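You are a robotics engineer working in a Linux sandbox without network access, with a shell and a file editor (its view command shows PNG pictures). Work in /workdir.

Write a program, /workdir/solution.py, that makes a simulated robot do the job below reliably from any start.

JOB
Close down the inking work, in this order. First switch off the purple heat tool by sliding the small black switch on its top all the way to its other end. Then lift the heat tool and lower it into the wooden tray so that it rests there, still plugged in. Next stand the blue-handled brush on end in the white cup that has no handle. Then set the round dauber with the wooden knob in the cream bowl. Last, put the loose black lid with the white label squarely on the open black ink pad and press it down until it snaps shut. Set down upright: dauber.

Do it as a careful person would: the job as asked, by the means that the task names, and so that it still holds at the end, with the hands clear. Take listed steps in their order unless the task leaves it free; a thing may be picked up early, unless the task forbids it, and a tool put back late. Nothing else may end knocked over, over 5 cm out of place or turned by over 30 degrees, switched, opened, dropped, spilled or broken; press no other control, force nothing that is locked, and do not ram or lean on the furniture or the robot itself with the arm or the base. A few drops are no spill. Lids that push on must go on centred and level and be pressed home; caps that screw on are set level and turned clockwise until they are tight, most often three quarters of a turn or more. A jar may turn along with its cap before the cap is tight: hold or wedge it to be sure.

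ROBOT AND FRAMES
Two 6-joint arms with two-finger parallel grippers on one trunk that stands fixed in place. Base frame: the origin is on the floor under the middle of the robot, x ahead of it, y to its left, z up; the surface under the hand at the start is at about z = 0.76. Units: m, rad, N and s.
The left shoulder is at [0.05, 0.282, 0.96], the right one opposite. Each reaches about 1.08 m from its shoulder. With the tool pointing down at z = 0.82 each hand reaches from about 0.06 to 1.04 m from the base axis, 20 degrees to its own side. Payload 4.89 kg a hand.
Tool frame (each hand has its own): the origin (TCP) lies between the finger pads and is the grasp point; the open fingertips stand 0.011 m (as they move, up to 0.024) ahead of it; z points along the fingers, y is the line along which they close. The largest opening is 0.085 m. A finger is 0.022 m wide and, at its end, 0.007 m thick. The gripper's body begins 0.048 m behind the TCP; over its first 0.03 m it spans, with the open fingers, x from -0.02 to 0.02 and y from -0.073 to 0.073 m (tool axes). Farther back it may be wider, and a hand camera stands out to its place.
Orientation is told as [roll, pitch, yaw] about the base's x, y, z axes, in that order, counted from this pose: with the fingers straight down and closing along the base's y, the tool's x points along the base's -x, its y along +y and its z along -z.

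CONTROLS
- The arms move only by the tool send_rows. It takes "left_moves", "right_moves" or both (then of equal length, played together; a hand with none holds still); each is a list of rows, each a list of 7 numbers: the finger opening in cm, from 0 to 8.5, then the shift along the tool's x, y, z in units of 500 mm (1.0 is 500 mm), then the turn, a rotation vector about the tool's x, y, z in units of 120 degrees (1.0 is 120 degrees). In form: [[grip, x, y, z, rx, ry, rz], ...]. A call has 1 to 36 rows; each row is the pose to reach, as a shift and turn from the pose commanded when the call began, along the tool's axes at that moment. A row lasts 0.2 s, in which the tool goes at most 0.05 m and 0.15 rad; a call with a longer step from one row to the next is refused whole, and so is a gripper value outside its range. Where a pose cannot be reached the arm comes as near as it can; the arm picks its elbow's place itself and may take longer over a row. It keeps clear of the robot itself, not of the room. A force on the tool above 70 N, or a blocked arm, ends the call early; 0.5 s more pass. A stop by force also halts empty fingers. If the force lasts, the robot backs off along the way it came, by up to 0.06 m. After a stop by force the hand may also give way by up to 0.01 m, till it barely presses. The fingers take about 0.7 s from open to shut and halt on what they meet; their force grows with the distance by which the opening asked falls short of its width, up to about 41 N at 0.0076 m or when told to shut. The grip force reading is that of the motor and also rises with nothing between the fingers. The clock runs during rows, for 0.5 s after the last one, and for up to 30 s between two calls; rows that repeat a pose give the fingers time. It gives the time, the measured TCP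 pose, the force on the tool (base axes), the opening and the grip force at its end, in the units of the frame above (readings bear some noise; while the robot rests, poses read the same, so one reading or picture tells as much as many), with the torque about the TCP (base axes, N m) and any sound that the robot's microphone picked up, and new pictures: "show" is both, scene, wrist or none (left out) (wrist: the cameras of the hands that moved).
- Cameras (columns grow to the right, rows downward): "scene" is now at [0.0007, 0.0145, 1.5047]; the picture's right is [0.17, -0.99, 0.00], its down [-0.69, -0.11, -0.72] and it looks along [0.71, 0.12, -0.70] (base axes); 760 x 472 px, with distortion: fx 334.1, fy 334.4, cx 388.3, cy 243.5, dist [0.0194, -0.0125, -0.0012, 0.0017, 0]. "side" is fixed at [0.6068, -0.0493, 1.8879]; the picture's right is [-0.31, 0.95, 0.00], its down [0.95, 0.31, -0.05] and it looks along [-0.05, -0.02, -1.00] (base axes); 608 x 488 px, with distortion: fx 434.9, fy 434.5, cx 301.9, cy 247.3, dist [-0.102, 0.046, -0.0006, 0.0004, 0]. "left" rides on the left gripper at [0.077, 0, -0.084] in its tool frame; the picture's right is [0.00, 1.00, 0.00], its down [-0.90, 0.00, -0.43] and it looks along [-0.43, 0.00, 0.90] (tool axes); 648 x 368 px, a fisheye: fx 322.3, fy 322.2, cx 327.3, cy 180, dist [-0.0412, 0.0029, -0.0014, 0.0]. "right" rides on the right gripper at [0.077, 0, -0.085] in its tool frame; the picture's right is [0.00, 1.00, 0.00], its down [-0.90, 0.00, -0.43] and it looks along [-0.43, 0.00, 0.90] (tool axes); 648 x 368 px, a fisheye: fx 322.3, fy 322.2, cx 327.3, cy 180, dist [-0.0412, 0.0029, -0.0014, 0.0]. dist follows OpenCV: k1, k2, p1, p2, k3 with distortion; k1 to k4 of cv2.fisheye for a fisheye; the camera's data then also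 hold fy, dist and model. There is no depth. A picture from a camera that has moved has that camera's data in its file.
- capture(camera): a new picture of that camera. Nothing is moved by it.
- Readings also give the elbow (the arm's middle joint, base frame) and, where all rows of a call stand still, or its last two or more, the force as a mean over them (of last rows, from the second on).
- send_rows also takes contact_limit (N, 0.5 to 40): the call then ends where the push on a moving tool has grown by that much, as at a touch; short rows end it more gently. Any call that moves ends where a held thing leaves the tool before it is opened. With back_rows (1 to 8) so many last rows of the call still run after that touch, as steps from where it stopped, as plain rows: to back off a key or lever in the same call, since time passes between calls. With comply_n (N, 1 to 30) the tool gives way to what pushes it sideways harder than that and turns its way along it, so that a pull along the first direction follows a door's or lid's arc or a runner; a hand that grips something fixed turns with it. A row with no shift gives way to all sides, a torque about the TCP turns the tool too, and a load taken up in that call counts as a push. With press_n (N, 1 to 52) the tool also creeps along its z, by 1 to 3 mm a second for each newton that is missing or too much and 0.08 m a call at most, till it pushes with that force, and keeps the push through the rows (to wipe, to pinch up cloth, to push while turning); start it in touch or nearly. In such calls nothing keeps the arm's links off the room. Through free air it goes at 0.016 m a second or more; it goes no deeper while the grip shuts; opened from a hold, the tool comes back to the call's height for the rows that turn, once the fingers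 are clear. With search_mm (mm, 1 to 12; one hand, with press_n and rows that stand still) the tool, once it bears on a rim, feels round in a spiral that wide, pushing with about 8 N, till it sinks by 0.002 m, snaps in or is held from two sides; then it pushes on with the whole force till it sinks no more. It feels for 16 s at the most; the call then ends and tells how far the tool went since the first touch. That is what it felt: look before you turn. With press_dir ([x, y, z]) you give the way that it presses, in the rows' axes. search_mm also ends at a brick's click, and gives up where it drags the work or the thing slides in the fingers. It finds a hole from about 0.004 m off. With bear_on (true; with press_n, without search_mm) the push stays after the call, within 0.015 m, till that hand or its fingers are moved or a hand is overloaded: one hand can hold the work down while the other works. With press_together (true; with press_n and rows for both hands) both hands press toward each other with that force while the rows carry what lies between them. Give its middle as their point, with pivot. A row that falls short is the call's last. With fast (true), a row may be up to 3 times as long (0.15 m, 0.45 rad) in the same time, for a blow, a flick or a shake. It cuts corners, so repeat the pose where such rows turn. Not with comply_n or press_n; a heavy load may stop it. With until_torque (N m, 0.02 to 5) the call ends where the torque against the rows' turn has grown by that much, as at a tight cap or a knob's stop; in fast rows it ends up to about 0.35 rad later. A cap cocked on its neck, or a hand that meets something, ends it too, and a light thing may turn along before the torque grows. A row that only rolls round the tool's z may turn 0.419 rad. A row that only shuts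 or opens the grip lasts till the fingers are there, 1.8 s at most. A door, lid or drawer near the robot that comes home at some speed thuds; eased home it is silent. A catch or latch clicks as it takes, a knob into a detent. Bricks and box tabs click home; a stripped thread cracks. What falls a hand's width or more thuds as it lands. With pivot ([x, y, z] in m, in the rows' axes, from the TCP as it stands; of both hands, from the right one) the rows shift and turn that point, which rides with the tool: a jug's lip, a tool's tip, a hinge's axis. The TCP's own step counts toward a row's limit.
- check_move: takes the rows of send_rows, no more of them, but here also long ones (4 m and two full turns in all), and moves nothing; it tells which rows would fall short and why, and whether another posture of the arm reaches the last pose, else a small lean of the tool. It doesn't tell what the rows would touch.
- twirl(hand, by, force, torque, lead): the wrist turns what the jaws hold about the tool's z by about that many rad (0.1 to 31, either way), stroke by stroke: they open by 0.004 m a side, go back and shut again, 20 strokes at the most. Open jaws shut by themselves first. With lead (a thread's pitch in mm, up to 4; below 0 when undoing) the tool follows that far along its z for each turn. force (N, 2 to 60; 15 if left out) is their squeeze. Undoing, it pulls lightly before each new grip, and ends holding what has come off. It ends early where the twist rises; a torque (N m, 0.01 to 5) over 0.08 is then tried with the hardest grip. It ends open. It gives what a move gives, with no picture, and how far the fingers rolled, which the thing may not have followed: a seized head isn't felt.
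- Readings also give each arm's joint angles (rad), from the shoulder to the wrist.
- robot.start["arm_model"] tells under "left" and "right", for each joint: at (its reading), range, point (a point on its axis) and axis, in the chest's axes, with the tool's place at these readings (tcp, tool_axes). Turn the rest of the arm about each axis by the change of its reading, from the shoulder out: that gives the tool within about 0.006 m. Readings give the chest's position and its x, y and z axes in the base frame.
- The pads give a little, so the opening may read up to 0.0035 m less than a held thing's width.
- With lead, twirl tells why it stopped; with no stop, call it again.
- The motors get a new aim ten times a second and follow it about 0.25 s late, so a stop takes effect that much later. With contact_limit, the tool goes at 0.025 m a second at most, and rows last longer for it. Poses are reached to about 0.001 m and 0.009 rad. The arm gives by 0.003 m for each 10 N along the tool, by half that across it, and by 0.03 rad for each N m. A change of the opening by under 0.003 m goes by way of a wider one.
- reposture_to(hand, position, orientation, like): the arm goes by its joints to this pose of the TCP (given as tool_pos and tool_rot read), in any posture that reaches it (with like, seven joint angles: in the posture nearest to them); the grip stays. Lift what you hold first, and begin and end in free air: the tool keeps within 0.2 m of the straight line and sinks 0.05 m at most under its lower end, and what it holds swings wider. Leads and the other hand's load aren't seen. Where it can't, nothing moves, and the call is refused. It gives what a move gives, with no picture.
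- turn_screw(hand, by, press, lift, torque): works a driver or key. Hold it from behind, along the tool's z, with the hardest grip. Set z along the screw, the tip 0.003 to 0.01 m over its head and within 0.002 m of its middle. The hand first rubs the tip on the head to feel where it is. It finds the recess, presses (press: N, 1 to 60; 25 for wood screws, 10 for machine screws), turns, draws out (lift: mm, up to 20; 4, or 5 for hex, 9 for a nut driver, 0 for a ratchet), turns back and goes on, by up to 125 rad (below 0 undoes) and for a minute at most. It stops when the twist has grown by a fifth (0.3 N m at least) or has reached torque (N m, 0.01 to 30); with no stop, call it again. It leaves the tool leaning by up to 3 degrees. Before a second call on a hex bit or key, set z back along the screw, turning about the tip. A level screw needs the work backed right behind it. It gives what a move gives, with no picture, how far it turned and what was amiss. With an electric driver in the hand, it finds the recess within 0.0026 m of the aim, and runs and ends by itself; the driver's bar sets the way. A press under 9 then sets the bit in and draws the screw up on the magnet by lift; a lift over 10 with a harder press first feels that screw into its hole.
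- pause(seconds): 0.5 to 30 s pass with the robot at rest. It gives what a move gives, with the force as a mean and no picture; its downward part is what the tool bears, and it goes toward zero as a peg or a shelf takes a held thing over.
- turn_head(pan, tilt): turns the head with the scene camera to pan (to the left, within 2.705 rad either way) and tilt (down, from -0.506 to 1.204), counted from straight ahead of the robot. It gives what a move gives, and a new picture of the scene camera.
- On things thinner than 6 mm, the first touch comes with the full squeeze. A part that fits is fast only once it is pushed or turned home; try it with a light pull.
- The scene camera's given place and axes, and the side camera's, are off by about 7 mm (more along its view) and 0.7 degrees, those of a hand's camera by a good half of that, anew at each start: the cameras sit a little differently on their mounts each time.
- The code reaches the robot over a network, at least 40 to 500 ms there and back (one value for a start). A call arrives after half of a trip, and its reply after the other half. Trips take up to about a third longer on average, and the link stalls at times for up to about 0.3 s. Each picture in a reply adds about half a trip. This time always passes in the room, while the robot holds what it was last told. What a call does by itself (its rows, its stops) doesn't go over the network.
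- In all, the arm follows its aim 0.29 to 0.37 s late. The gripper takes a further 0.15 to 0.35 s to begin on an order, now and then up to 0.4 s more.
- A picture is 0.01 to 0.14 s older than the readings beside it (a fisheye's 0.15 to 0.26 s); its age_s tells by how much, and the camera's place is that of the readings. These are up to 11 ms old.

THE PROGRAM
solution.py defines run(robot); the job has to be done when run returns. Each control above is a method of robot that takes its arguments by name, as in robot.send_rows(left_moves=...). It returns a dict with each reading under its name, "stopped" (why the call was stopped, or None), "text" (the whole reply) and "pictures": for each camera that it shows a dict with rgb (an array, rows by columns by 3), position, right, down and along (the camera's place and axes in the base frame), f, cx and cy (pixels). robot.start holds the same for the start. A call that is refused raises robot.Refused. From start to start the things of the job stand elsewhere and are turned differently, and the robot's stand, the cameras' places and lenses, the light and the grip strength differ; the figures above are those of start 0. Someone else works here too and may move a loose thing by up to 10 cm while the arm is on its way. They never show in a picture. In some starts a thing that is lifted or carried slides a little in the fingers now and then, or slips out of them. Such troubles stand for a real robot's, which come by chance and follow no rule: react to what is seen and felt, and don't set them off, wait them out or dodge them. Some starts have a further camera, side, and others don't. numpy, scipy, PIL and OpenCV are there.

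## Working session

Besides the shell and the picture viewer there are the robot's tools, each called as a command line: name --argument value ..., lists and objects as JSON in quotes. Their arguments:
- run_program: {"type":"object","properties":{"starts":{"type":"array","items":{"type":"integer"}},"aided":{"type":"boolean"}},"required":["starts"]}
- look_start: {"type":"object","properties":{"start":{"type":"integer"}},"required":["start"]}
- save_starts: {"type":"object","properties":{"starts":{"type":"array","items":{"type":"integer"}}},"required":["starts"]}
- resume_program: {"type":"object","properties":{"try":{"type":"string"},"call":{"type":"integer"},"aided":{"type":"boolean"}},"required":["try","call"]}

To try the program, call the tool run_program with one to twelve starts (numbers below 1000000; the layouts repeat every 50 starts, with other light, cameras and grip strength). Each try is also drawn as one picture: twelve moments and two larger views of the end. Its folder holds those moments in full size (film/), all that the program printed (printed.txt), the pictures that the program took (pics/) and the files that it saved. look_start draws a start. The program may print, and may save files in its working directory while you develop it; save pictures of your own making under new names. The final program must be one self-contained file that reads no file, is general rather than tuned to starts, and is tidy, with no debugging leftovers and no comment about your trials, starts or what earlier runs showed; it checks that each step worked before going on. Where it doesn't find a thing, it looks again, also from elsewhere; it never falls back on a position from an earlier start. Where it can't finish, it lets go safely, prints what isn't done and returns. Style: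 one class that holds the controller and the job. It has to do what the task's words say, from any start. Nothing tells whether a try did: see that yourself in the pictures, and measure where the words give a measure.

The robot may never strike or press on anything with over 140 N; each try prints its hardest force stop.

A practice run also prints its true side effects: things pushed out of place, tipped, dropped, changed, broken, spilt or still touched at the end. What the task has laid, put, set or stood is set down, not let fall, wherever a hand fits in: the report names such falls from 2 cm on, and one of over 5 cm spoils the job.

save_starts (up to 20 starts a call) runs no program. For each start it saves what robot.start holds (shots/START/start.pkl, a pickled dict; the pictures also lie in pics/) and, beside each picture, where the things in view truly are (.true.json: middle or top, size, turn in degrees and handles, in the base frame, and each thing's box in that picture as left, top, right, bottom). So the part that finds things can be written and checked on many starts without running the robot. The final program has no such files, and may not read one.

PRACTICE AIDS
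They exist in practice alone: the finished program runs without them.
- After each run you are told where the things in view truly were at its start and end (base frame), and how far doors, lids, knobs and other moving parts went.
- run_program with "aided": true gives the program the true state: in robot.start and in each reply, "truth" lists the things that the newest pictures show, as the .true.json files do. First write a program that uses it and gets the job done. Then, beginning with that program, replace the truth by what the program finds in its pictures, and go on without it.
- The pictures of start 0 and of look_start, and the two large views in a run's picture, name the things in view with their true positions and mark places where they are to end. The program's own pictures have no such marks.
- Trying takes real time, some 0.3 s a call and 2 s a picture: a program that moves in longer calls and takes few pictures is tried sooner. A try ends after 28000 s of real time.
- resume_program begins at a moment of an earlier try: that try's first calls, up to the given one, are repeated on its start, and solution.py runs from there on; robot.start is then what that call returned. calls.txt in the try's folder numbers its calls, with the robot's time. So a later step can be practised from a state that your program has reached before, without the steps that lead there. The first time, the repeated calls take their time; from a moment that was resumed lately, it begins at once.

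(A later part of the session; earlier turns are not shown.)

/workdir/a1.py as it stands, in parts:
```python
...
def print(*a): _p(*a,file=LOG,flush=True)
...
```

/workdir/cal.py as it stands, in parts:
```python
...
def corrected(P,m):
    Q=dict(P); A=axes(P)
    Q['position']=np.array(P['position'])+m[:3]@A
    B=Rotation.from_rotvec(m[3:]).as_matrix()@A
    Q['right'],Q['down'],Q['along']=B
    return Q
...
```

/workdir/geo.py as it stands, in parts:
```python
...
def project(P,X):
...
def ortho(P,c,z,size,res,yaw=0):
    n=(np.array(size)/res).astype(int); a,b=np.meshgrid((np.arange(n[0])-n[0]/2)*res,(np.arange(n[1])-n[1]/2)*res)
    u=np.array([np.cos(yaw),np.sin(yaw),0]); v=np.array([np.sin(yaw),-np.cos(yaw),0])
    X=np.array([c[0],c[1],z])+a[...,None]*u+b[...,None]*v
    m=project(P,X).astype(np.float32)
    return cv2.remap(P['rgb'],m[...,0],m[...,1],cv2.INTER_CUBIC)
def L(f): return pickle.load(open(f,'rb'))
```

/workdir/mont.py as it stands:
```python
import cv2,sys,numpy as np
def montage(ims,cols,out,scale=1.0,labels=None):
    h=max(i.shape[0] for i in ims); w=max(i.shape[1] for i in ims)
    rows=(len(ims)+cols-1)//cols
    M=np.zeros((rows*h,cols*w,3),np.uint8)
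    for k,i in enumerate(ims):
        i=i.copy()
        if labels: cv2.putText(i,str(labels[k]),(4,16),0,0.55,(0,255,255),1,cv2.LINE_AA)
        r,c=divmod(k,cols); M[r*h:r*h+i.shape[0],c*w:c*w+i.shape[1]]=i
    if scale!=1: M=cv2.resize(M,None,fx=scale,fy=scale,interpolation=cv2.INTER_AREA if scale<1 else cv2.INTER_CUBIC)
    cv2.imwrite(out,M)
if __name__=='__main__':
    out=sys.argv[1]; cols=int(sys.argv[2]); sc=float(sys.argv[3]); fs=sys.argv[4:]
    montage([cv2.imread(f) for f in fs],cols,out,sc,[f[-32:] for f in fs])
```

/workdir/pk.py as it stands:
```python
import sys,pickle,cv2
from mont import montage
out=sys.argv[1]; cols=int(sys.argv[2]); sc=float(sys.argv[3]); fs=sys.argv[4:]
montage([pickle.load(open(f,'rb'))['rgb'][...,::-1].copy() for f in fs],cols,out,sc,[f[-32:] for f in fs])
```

View /workdir/v/b.png

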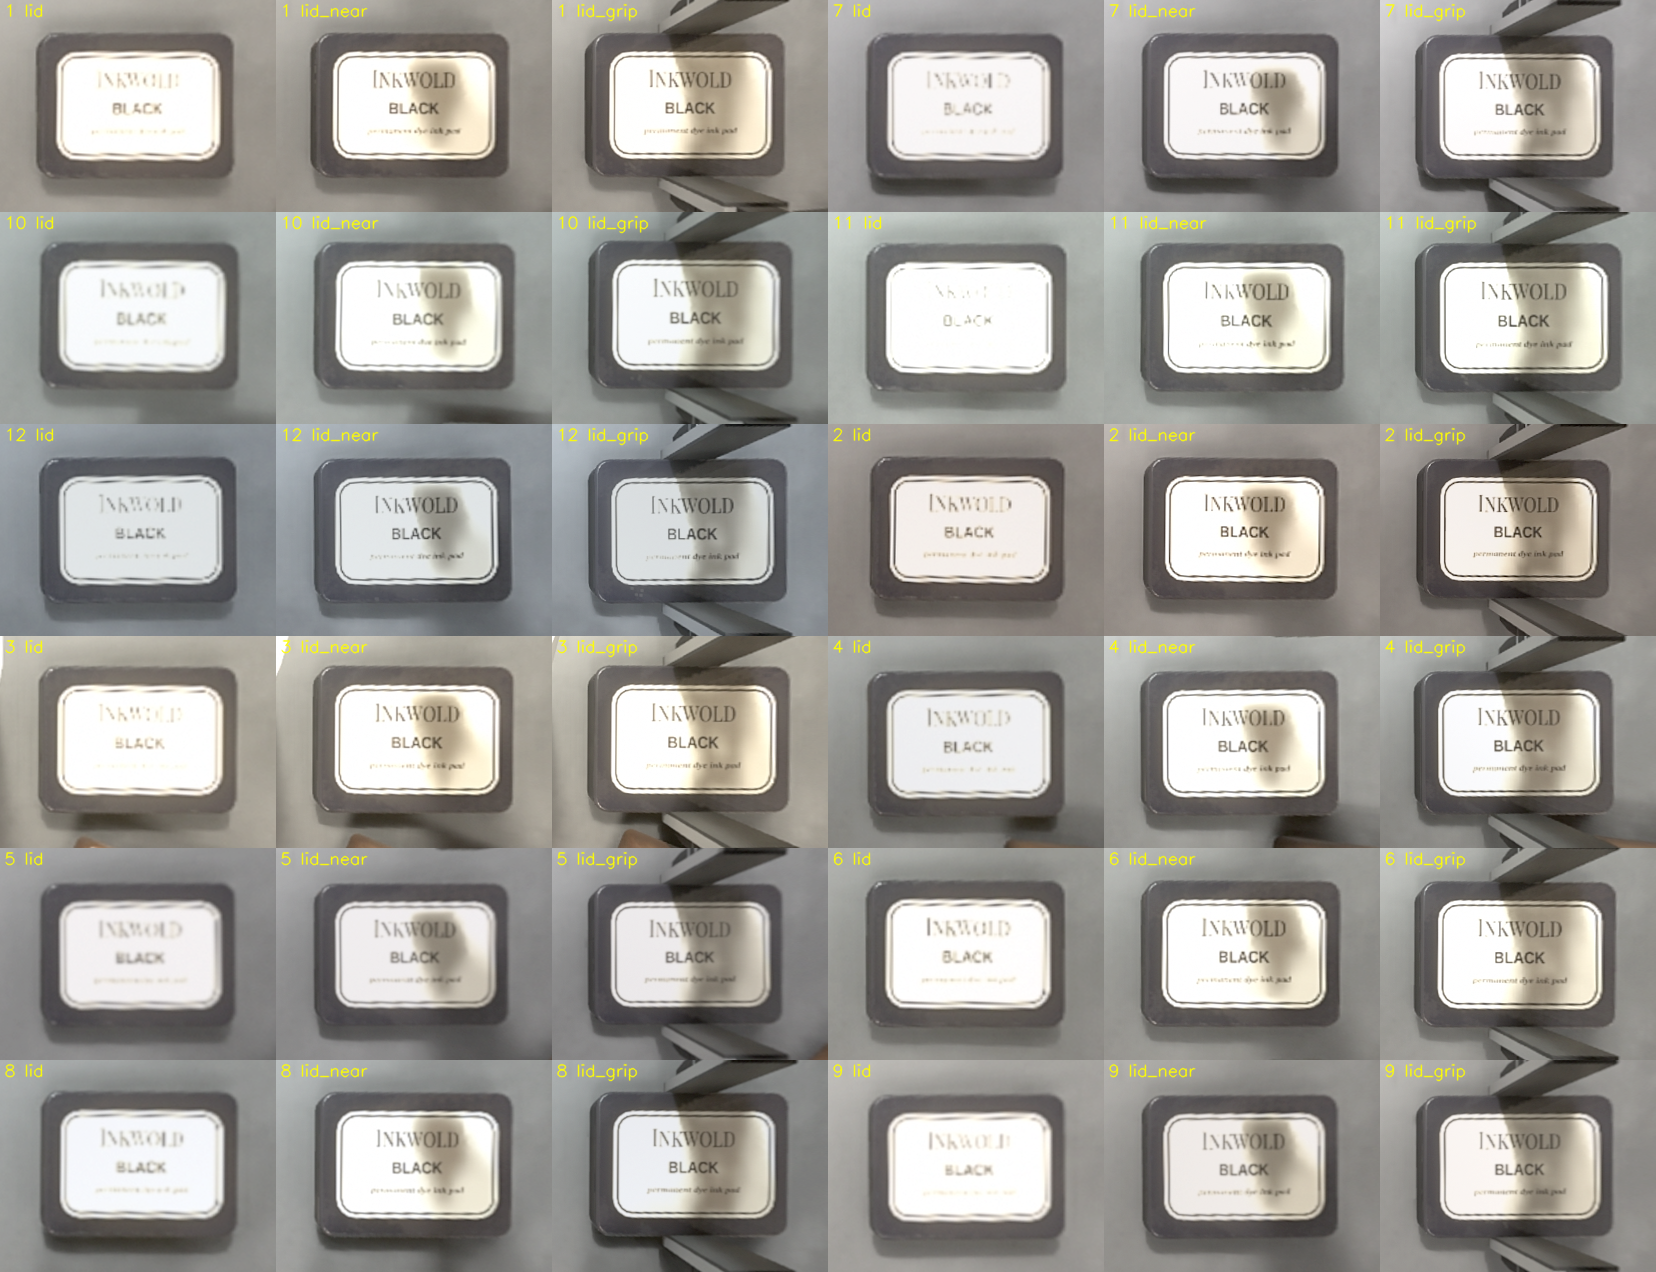

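View /workdir/v/a.png

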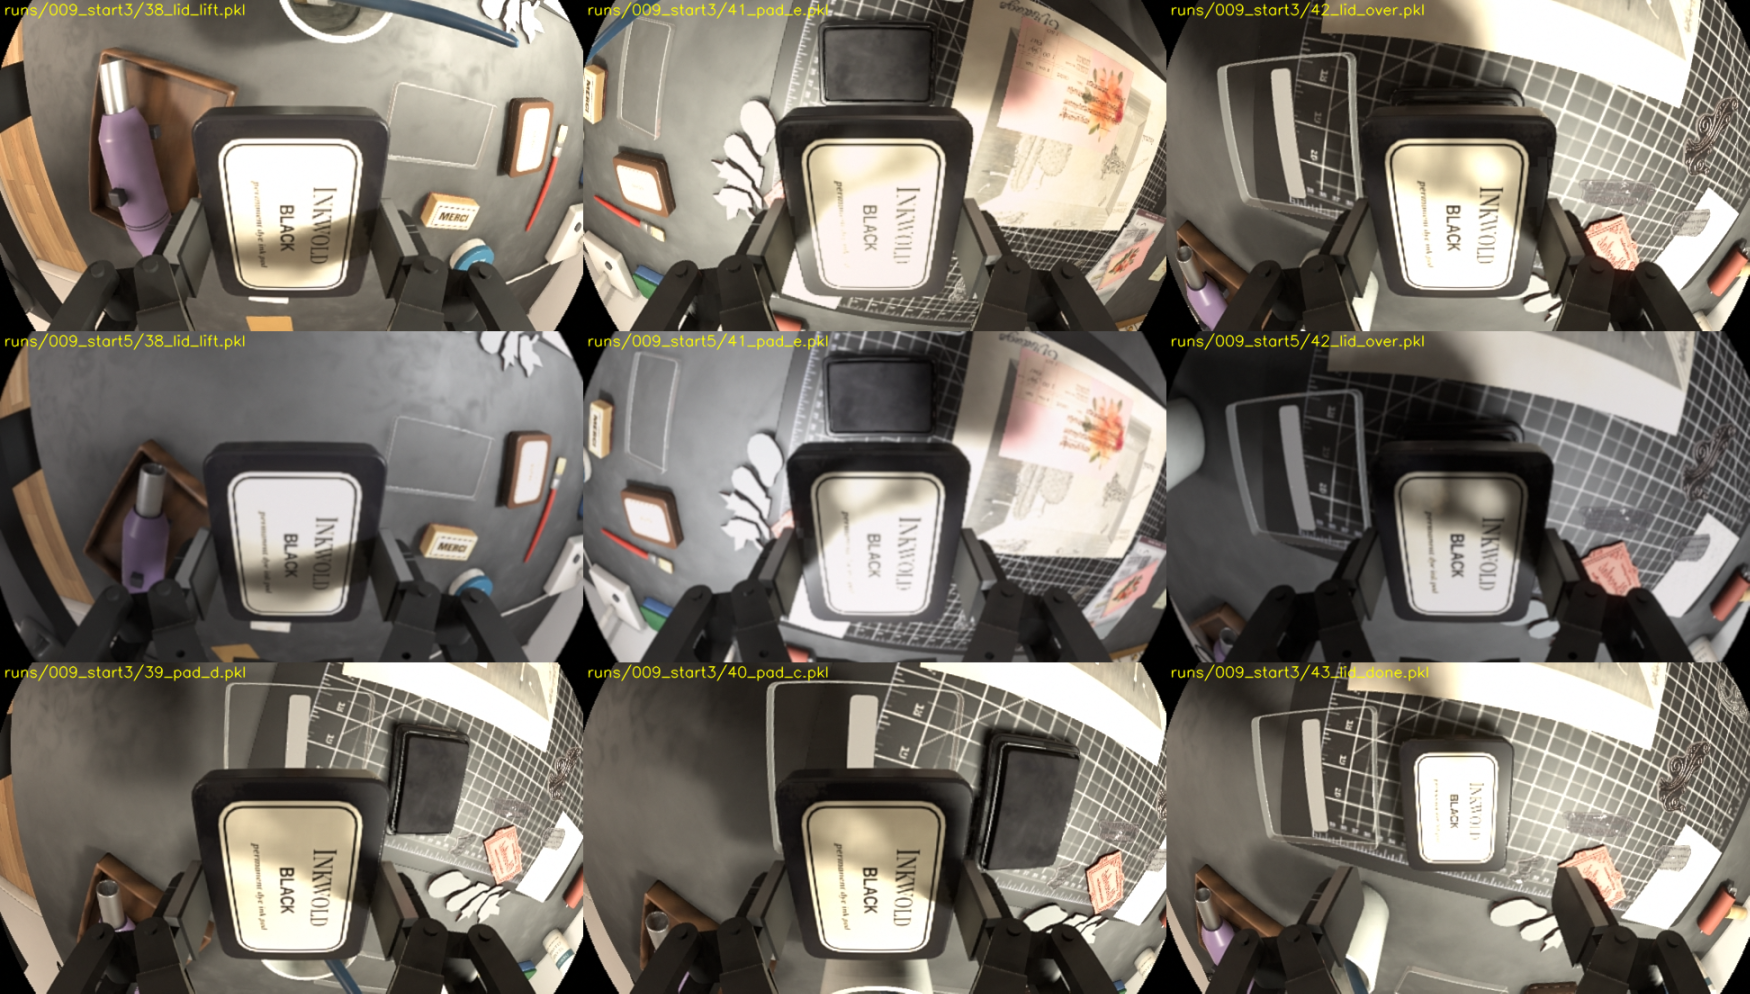

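```bash
cd /workdir && for s in 1 7; do echo == $s; ls runs/008_start$s/*.txt; done; python3 - <<'EOF'
import glob,re,numpy as np
for d in sorted(glob.glob('runs/009_start*')):
    last={}
    out=[]
    for l in open(d+'/log.txt'):
        m=re.match(r'\s+held (\w+) \[(.*)\] (\S+) (\S+) (\S+)',l)
        if m:
            k=m[1].split('_')[0]; k='lid' if k=='pad' else k
            v=np.array(m[2].split(),float)
            if k in last and np.linalg.norm(v-last[k])>1.8: out.append(f'{m[1]} {(v-last[k]).round(1)} tilt {m[4]} w {m[5]}')
            last[k]=v
        if 'STOP' in l or 'LOST' in l: out.append(l.strip()[:230])
    print(d[-7:],*out,sep='\n    ')
EOF
cat runs/009_start10/printed.txt | tail -5; tail -12 runs/009_start10/calls.txt | cut -c1-200
```

```text
== 1
runs/008_start1/calls.txt
runs/008_start1/printed.txt
== 7
runs/008_start7/calls.txt
runs/008_start7/printed.txt
start10
    STOP brush_lift 149.9 stopped in row 13 (left hand): the held thing left the tool; the commanded pose is now the measured one [0.5557 0.0187 0.9334] 0.0
    LOST brush {'name': 'wash brush', 'centre': [0.584, -0.026, 0.765], 'size': [0.175, 0.019, 0.011], 'yaw': 56.0, 'tilt': 9, 'foot_top_z': [0.757, 0.773]}
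    lid_over [ 0.8 -0.4  6.8] tilt 1 w 0.0689
start11
    dauber_low [ 0.2  1.5 -1.2] tilt 2 w 0.0336
start12
_start2
    brush_lift [-55.6   0.7 116.8] tilt 9 w 0.0001
    brush_over [ -17.2 -120.4   -2. ] tilt 9 w 0.0001
    brush_up [84.  -0.9  9.9] tilt 9 w 0.0001
    brush_in [-42.7  -1.6 -38.5] tilt 9 w 0.0001
_start3
_start4
_start5
_start6
    lid_over [-0.7  0.3  2.6] tilt 0 w 0.0689
_start8
    pad_d [ 0.1 -0.6  3.4] tilt 1 w 0.0682
_start9
118 254.7 s send_rows
119 255.2 s capture
120 256.8 s send_rows
121 258.2 s send_rows
122 259.6 s send_rows
123 263.9 s send_rows
124 266.7 s send_rows
125 268.1 s send_rows
126 269.9 s send_rows
127 271.8 s send_rows
128 272.3 s capture
129 274.4 s send_rows
```

```bash
cd /workdir && python3 pk.py v/a.png 4 0.68 runs/009_start4/{16,17,18,20,21,22,23,24,25,26,27,28,29,30,31,32}_*.pkl
```

```text
(no output)
```

View /workdir/v/a.png

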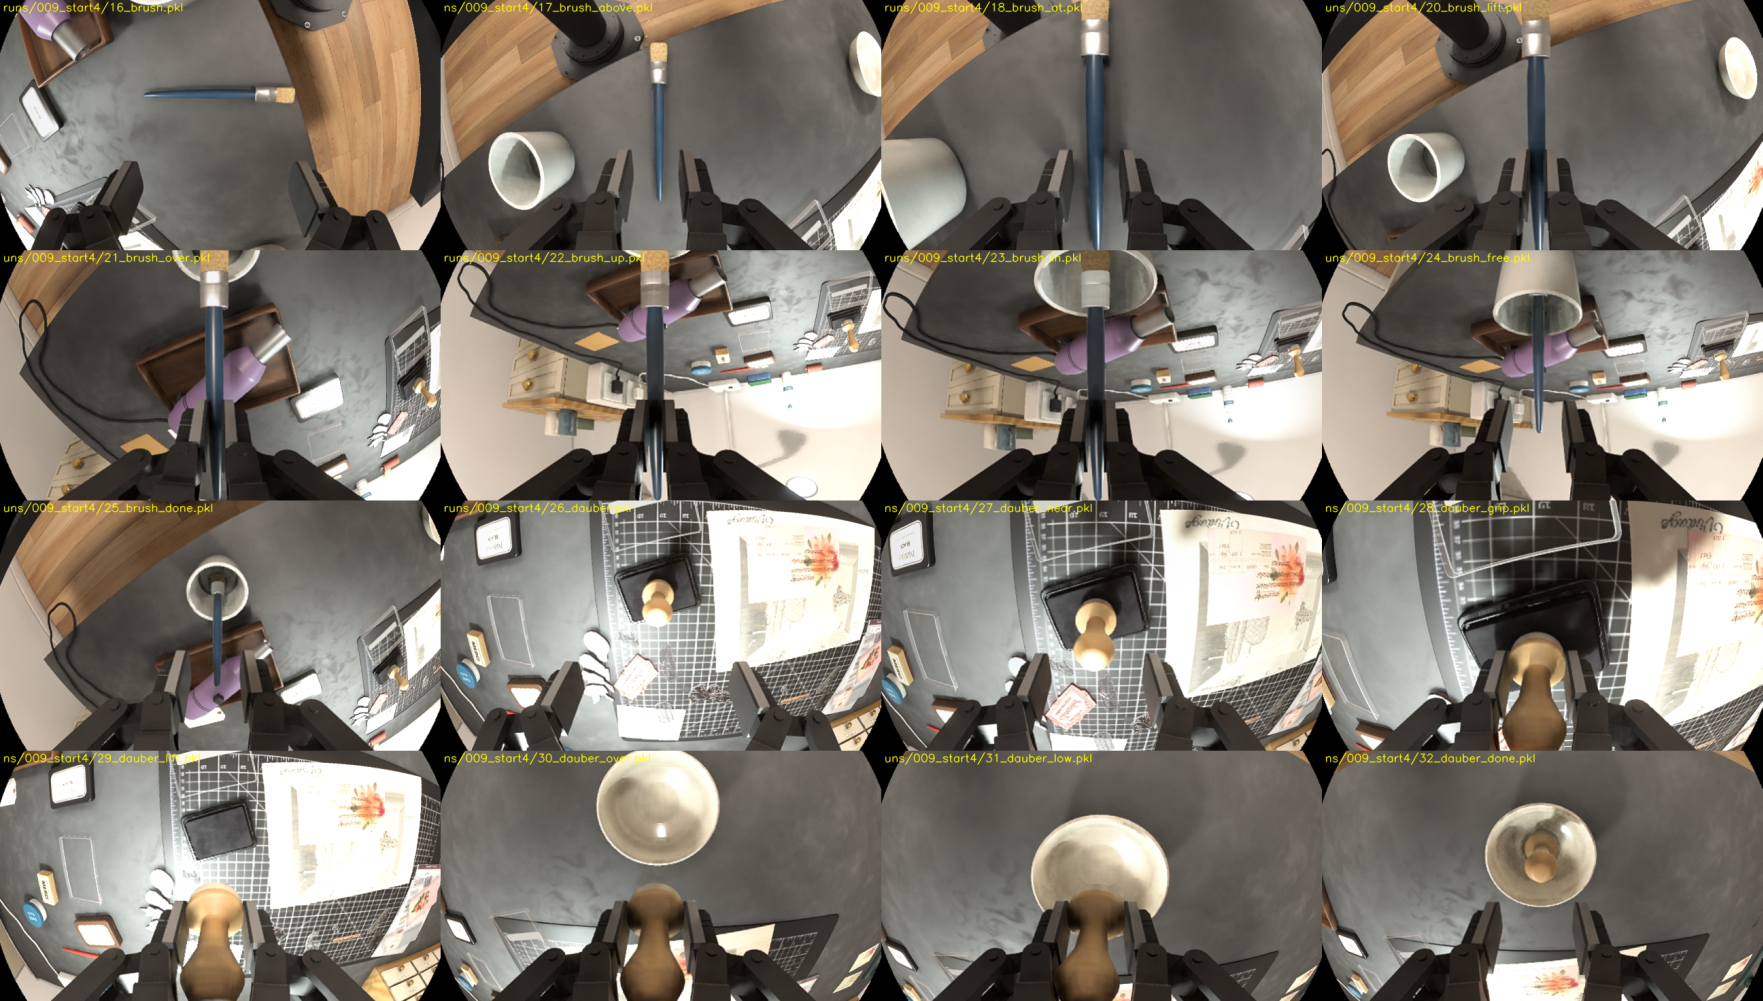

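```bash
cd /workdir && python3 - <<'EOF'
from geo import *
from cal import corrected
from mont import montage
import glob
MO=pickle.load(open('mounts.pkl','rb'))
def O(s,f,name,z,size,res):
    d=f'runs/009_start{s}'; P=L(glob.glob(f'{d}/{f}_*.pkl')[0]); t=P['truth'][name]; Q=corrected(P,MO[d,P['hand'],'ray'])
    o=ortho(Q,t['centre'],z,size,res,np.radians(t.get('yaw',0))); o=np.clip(255*(o/255.)**0.7,0,255).astype(np.uint8)[...,::-1].copy()
    h,w=o.shape[:2]
    for k in range(-12,13):
        u=int(w/2+k*0.01/res); cv2.line(o,(u,h-(14 if k%5==0 else 7)),(u,h),(0,255,0),1)
        v=int(h/2+k*0.01/res); cv2.line(o,(0,v),(14 if k%5==0 else 7,v),(0,255,0),1)
    c=(Q['position']-t['centre']); y=np.radians(t.get('yaw',0)); print(s,f,np.round([c[0]*np.cos(y)+c[1]*np.sin(y),-c[0]*np.sin(y)+c[1]*np.cos(y),c[2]],3))
    return o
ims=[O(4,'08','heat tool',0.79,(0.24,0.08),0.0003),O(8,'08','heat tool',0.79,(0.24,0.08),0.0003),O(9,'08','heat tool',0.79,(0.24,0.08),0.0003),O(11,'08','heat tool',0.79,(0.24,0.08),0.0003),
 O(4,'16','wash brush',0.765,(0.2,0.06),0.00025),O(9,'16','wash brush',0.765,(0.2,0.06),0.00025),O(4,'17','wash brush',0.765,(0.2,0.06),0.00025),O(11,'17','wash brush',0.765,(0.2,0.06),0.00025)]
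montage(ims,2,'v/a.png')
P=L(glob.glob('runs/006_start0/*d0*')[0]) if glob.glob('runs/006_start0/*d0*') else None
print(glob.glob('runs/006_start0/*'))
# dauber side profile on a vertical plane through its axis
c=np.array([t for t in P['truth'] if t['name']=='ink dauber'][0]['centre']) if isinstance(P.get('truth'),list) else None
print(P.keys(),c)
EOF
```

```text
4 08 [-0.072 -0.001  0.228]
8 08 [-0.074  0.     0.218]
9 08 [-0.073  0.     0.222]
11 08 [-0.072 -0.001  0.212]
4 16 [-0.004 -0.076  0.233]
9 16 [-0.001 -0.075  0.235]
4 17 [-0.001  0.002  0.23 ]
11 17 [0.002 0.005 0.237]
['runs/006_start0/film', 'runs/006_start0/d838_2.pkl', 'runs/006_start0/d806_0.pkl', 'runs/006_start0/calls.txt', 'runs/006_start0/solution.py', 'runs/006_start0/d828_0.pkl', 'runs/006_start0/d5.pkl', 'runs/006_start0/l3.pkl', 'runs/006_start0/d0.pkl', 'runs/006_start0/printed.txt', 'runs/006_start0/d838_0.pkl', 'runs/006_start0/pics', 'runs/006_start0/film.png']
dict_keys(['position', 'right', 'down', 'along', 'f', 'cx', 'cy', 'fy', 'dist', 'model', 'age_s', 'rgb', 'tool', 'truth']) None
```

View /workdir/v/a.png

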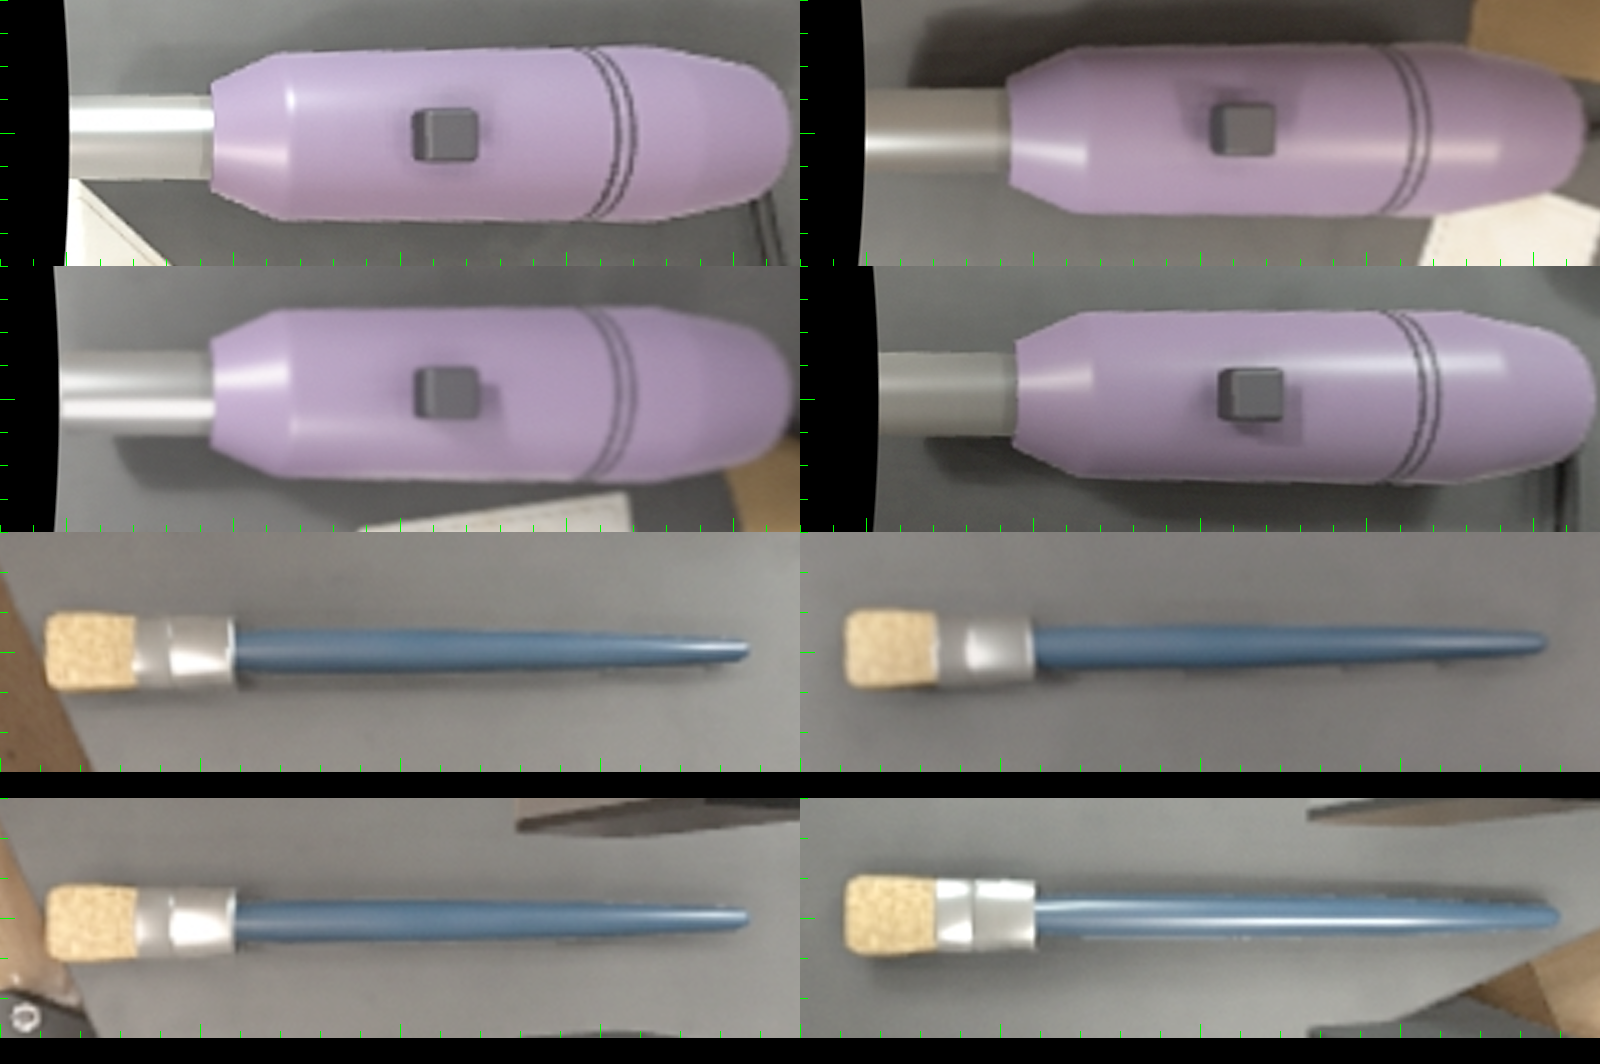

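```bash
cd /workdir && python3 - <<'EOF'
from geo import *
from cal import corrected
from mont import montage
import glob
MO=pickle.load(open('mounts.pkl','rb'))
def V(P,c,size,res):
    c=np.array(c); d=c-P['position']; d[2]=0; d/=np.linalg.norm(d); u=np.array([d[1],-d[0],0])
    n=(np.array(size)/res).astype(int); a,b=np.meshgrid((np.arange(n[0])-n[0]/2)*res,(np.arange(n[1])-n[1]/2)*res)
    X=c+a[...,None]*u-b[...,None]*[0,0,1]; m=project(P,X).astype(np.float32)
    o=cv2.remap(P['rgb'],m[...,0],m[...,1],cv2.INTER_CUBIC); o=np.clip(255*(o/255.)**0.7,0,255).astype(np.uint8)[...,::-1].copy()
    h,w=o.shape[:2]
    for k in range(-12,13):
        uu=int(w/2+k*0.01/res); cv2.line(o,(uu,h-(14 if k%5==0 else 7)),(uu,h),(0,255,0),1)
        v=int(h/2+k*0.01/res); cv2.line(o,(0,v),(14 if k%5==0 else 7,v),(0,255,0),1)
    print(c,(P['position']-c).round(3))
    return o
P=L('runs/006_start0/d0.pkl'); t=P['truth']; print(type(t))
c=t['ink dauber']['centre'] if 'ink dauber' in t else None
ims=[V(P,c,(0.1,0.1),0.00025)]
for s,f,n,sz in((4,'24','rinsing cup',0.14),(4,'18','rinsing cup',0.14),(4,'20','dye bowl',0.14),(4,'22','ink dauber',0.1),(3,'06','dye bowl',0.14),(3,'04','rinsing cup',0.14),(5,'06','dye bowl',0.14)):
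    d=f'runs/009_start{s}'; P=L(glob.glob(f'{d}/{f}_*.pkl')[0]); Q=corrected(P,MO[d,P['hand'],'ray'])
    ims.append(V(Q,P['truth'][n]['centre'],(sz,sz),sz/400))
montage(ims,4,'v/a.png')
for n in('rinsing cup','dye bowl','ink dauber','tray for finished cards','black ink pad','ink pad lid','heat tool switch'): print(P['truth'][n])
EOF
```

```text
<class 'dict'>
[0.81  0.241 0.814] [-0.165 -0.002  0.038]
[ 0.488 -0.02   0.8  ] [-0.129  0.079  0.132]
[ 0.488 -0.02   0.8  ] [0.015 0.142 0.094]
[0.561 0.453 0.782] [-0.06  -0.331  0.244]
[0.86  0.241 0.814] [-0.456 -0.207  0.169]
[0.63  0.465 0.782] [-0.254 -0.263  0.218]
[0.797 0.063 0.8  ] [-0.332  0.135  0.338]
[0.432 0.417 0.782] [-0.058 -0.214  0.218]
{'name': 'rinsing cup', 'centre': [0.517, 0.23, 0.8], 'size': [0.072, 0.07, 0.08], 'yaw': -174.0, 'tilt': 0, 'foot_top_z': [0.76, 0.84]}
{'name': 'dye bowl', 'centre': [0.432, 0.417, 0.782], 'size': [0.104, 0.101, 0.043], 'yaw': -83.0, 'tilt': 0, 'foot_top_z': [0.76, 0.803]}
{'name': 'ink dauber', 'centre': [0.759, 0.241, 0.814], 'size': [0.034, 0.034, 0.07], 'yaw': -90.0, 'tilt': 0, 'foot_top_z': [0.779, 0.849]}
{'name': 'tray for finished cards', 'centre': [0.503, -0.098, 0.772], 'size': [0.2, 0.14, 0.025], 'yaw': -135.0, 'tilt': 0, 'foot_top_z': [0.76, 0.785]}
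{'name': 'black ink pad', 'centre': [0.759, 0.241, 0.771], 'size': [0.092, 0.069, 0.017], 'yaw': -74.0, 'tilt': 0, 'foot_top_z': [0.762, 0.779]}
{'name': 'ink pad lid', 'centre': [0.67, 0.01, 0.766], 'size': [0.092, 0.069, 0.013], 'yaw': -90.0, 'tilt': 0, 'foot_top_z': [0.76, 0.773]}
{'name': 'heat tool switch', 'centre': [0.762, -0.228, 0.82], 'moves': 'slides', 'axis': [-0.74, -0.67, 0.0], 'now': 0.012, 'shut_open': [0.0, 0.012]}
```

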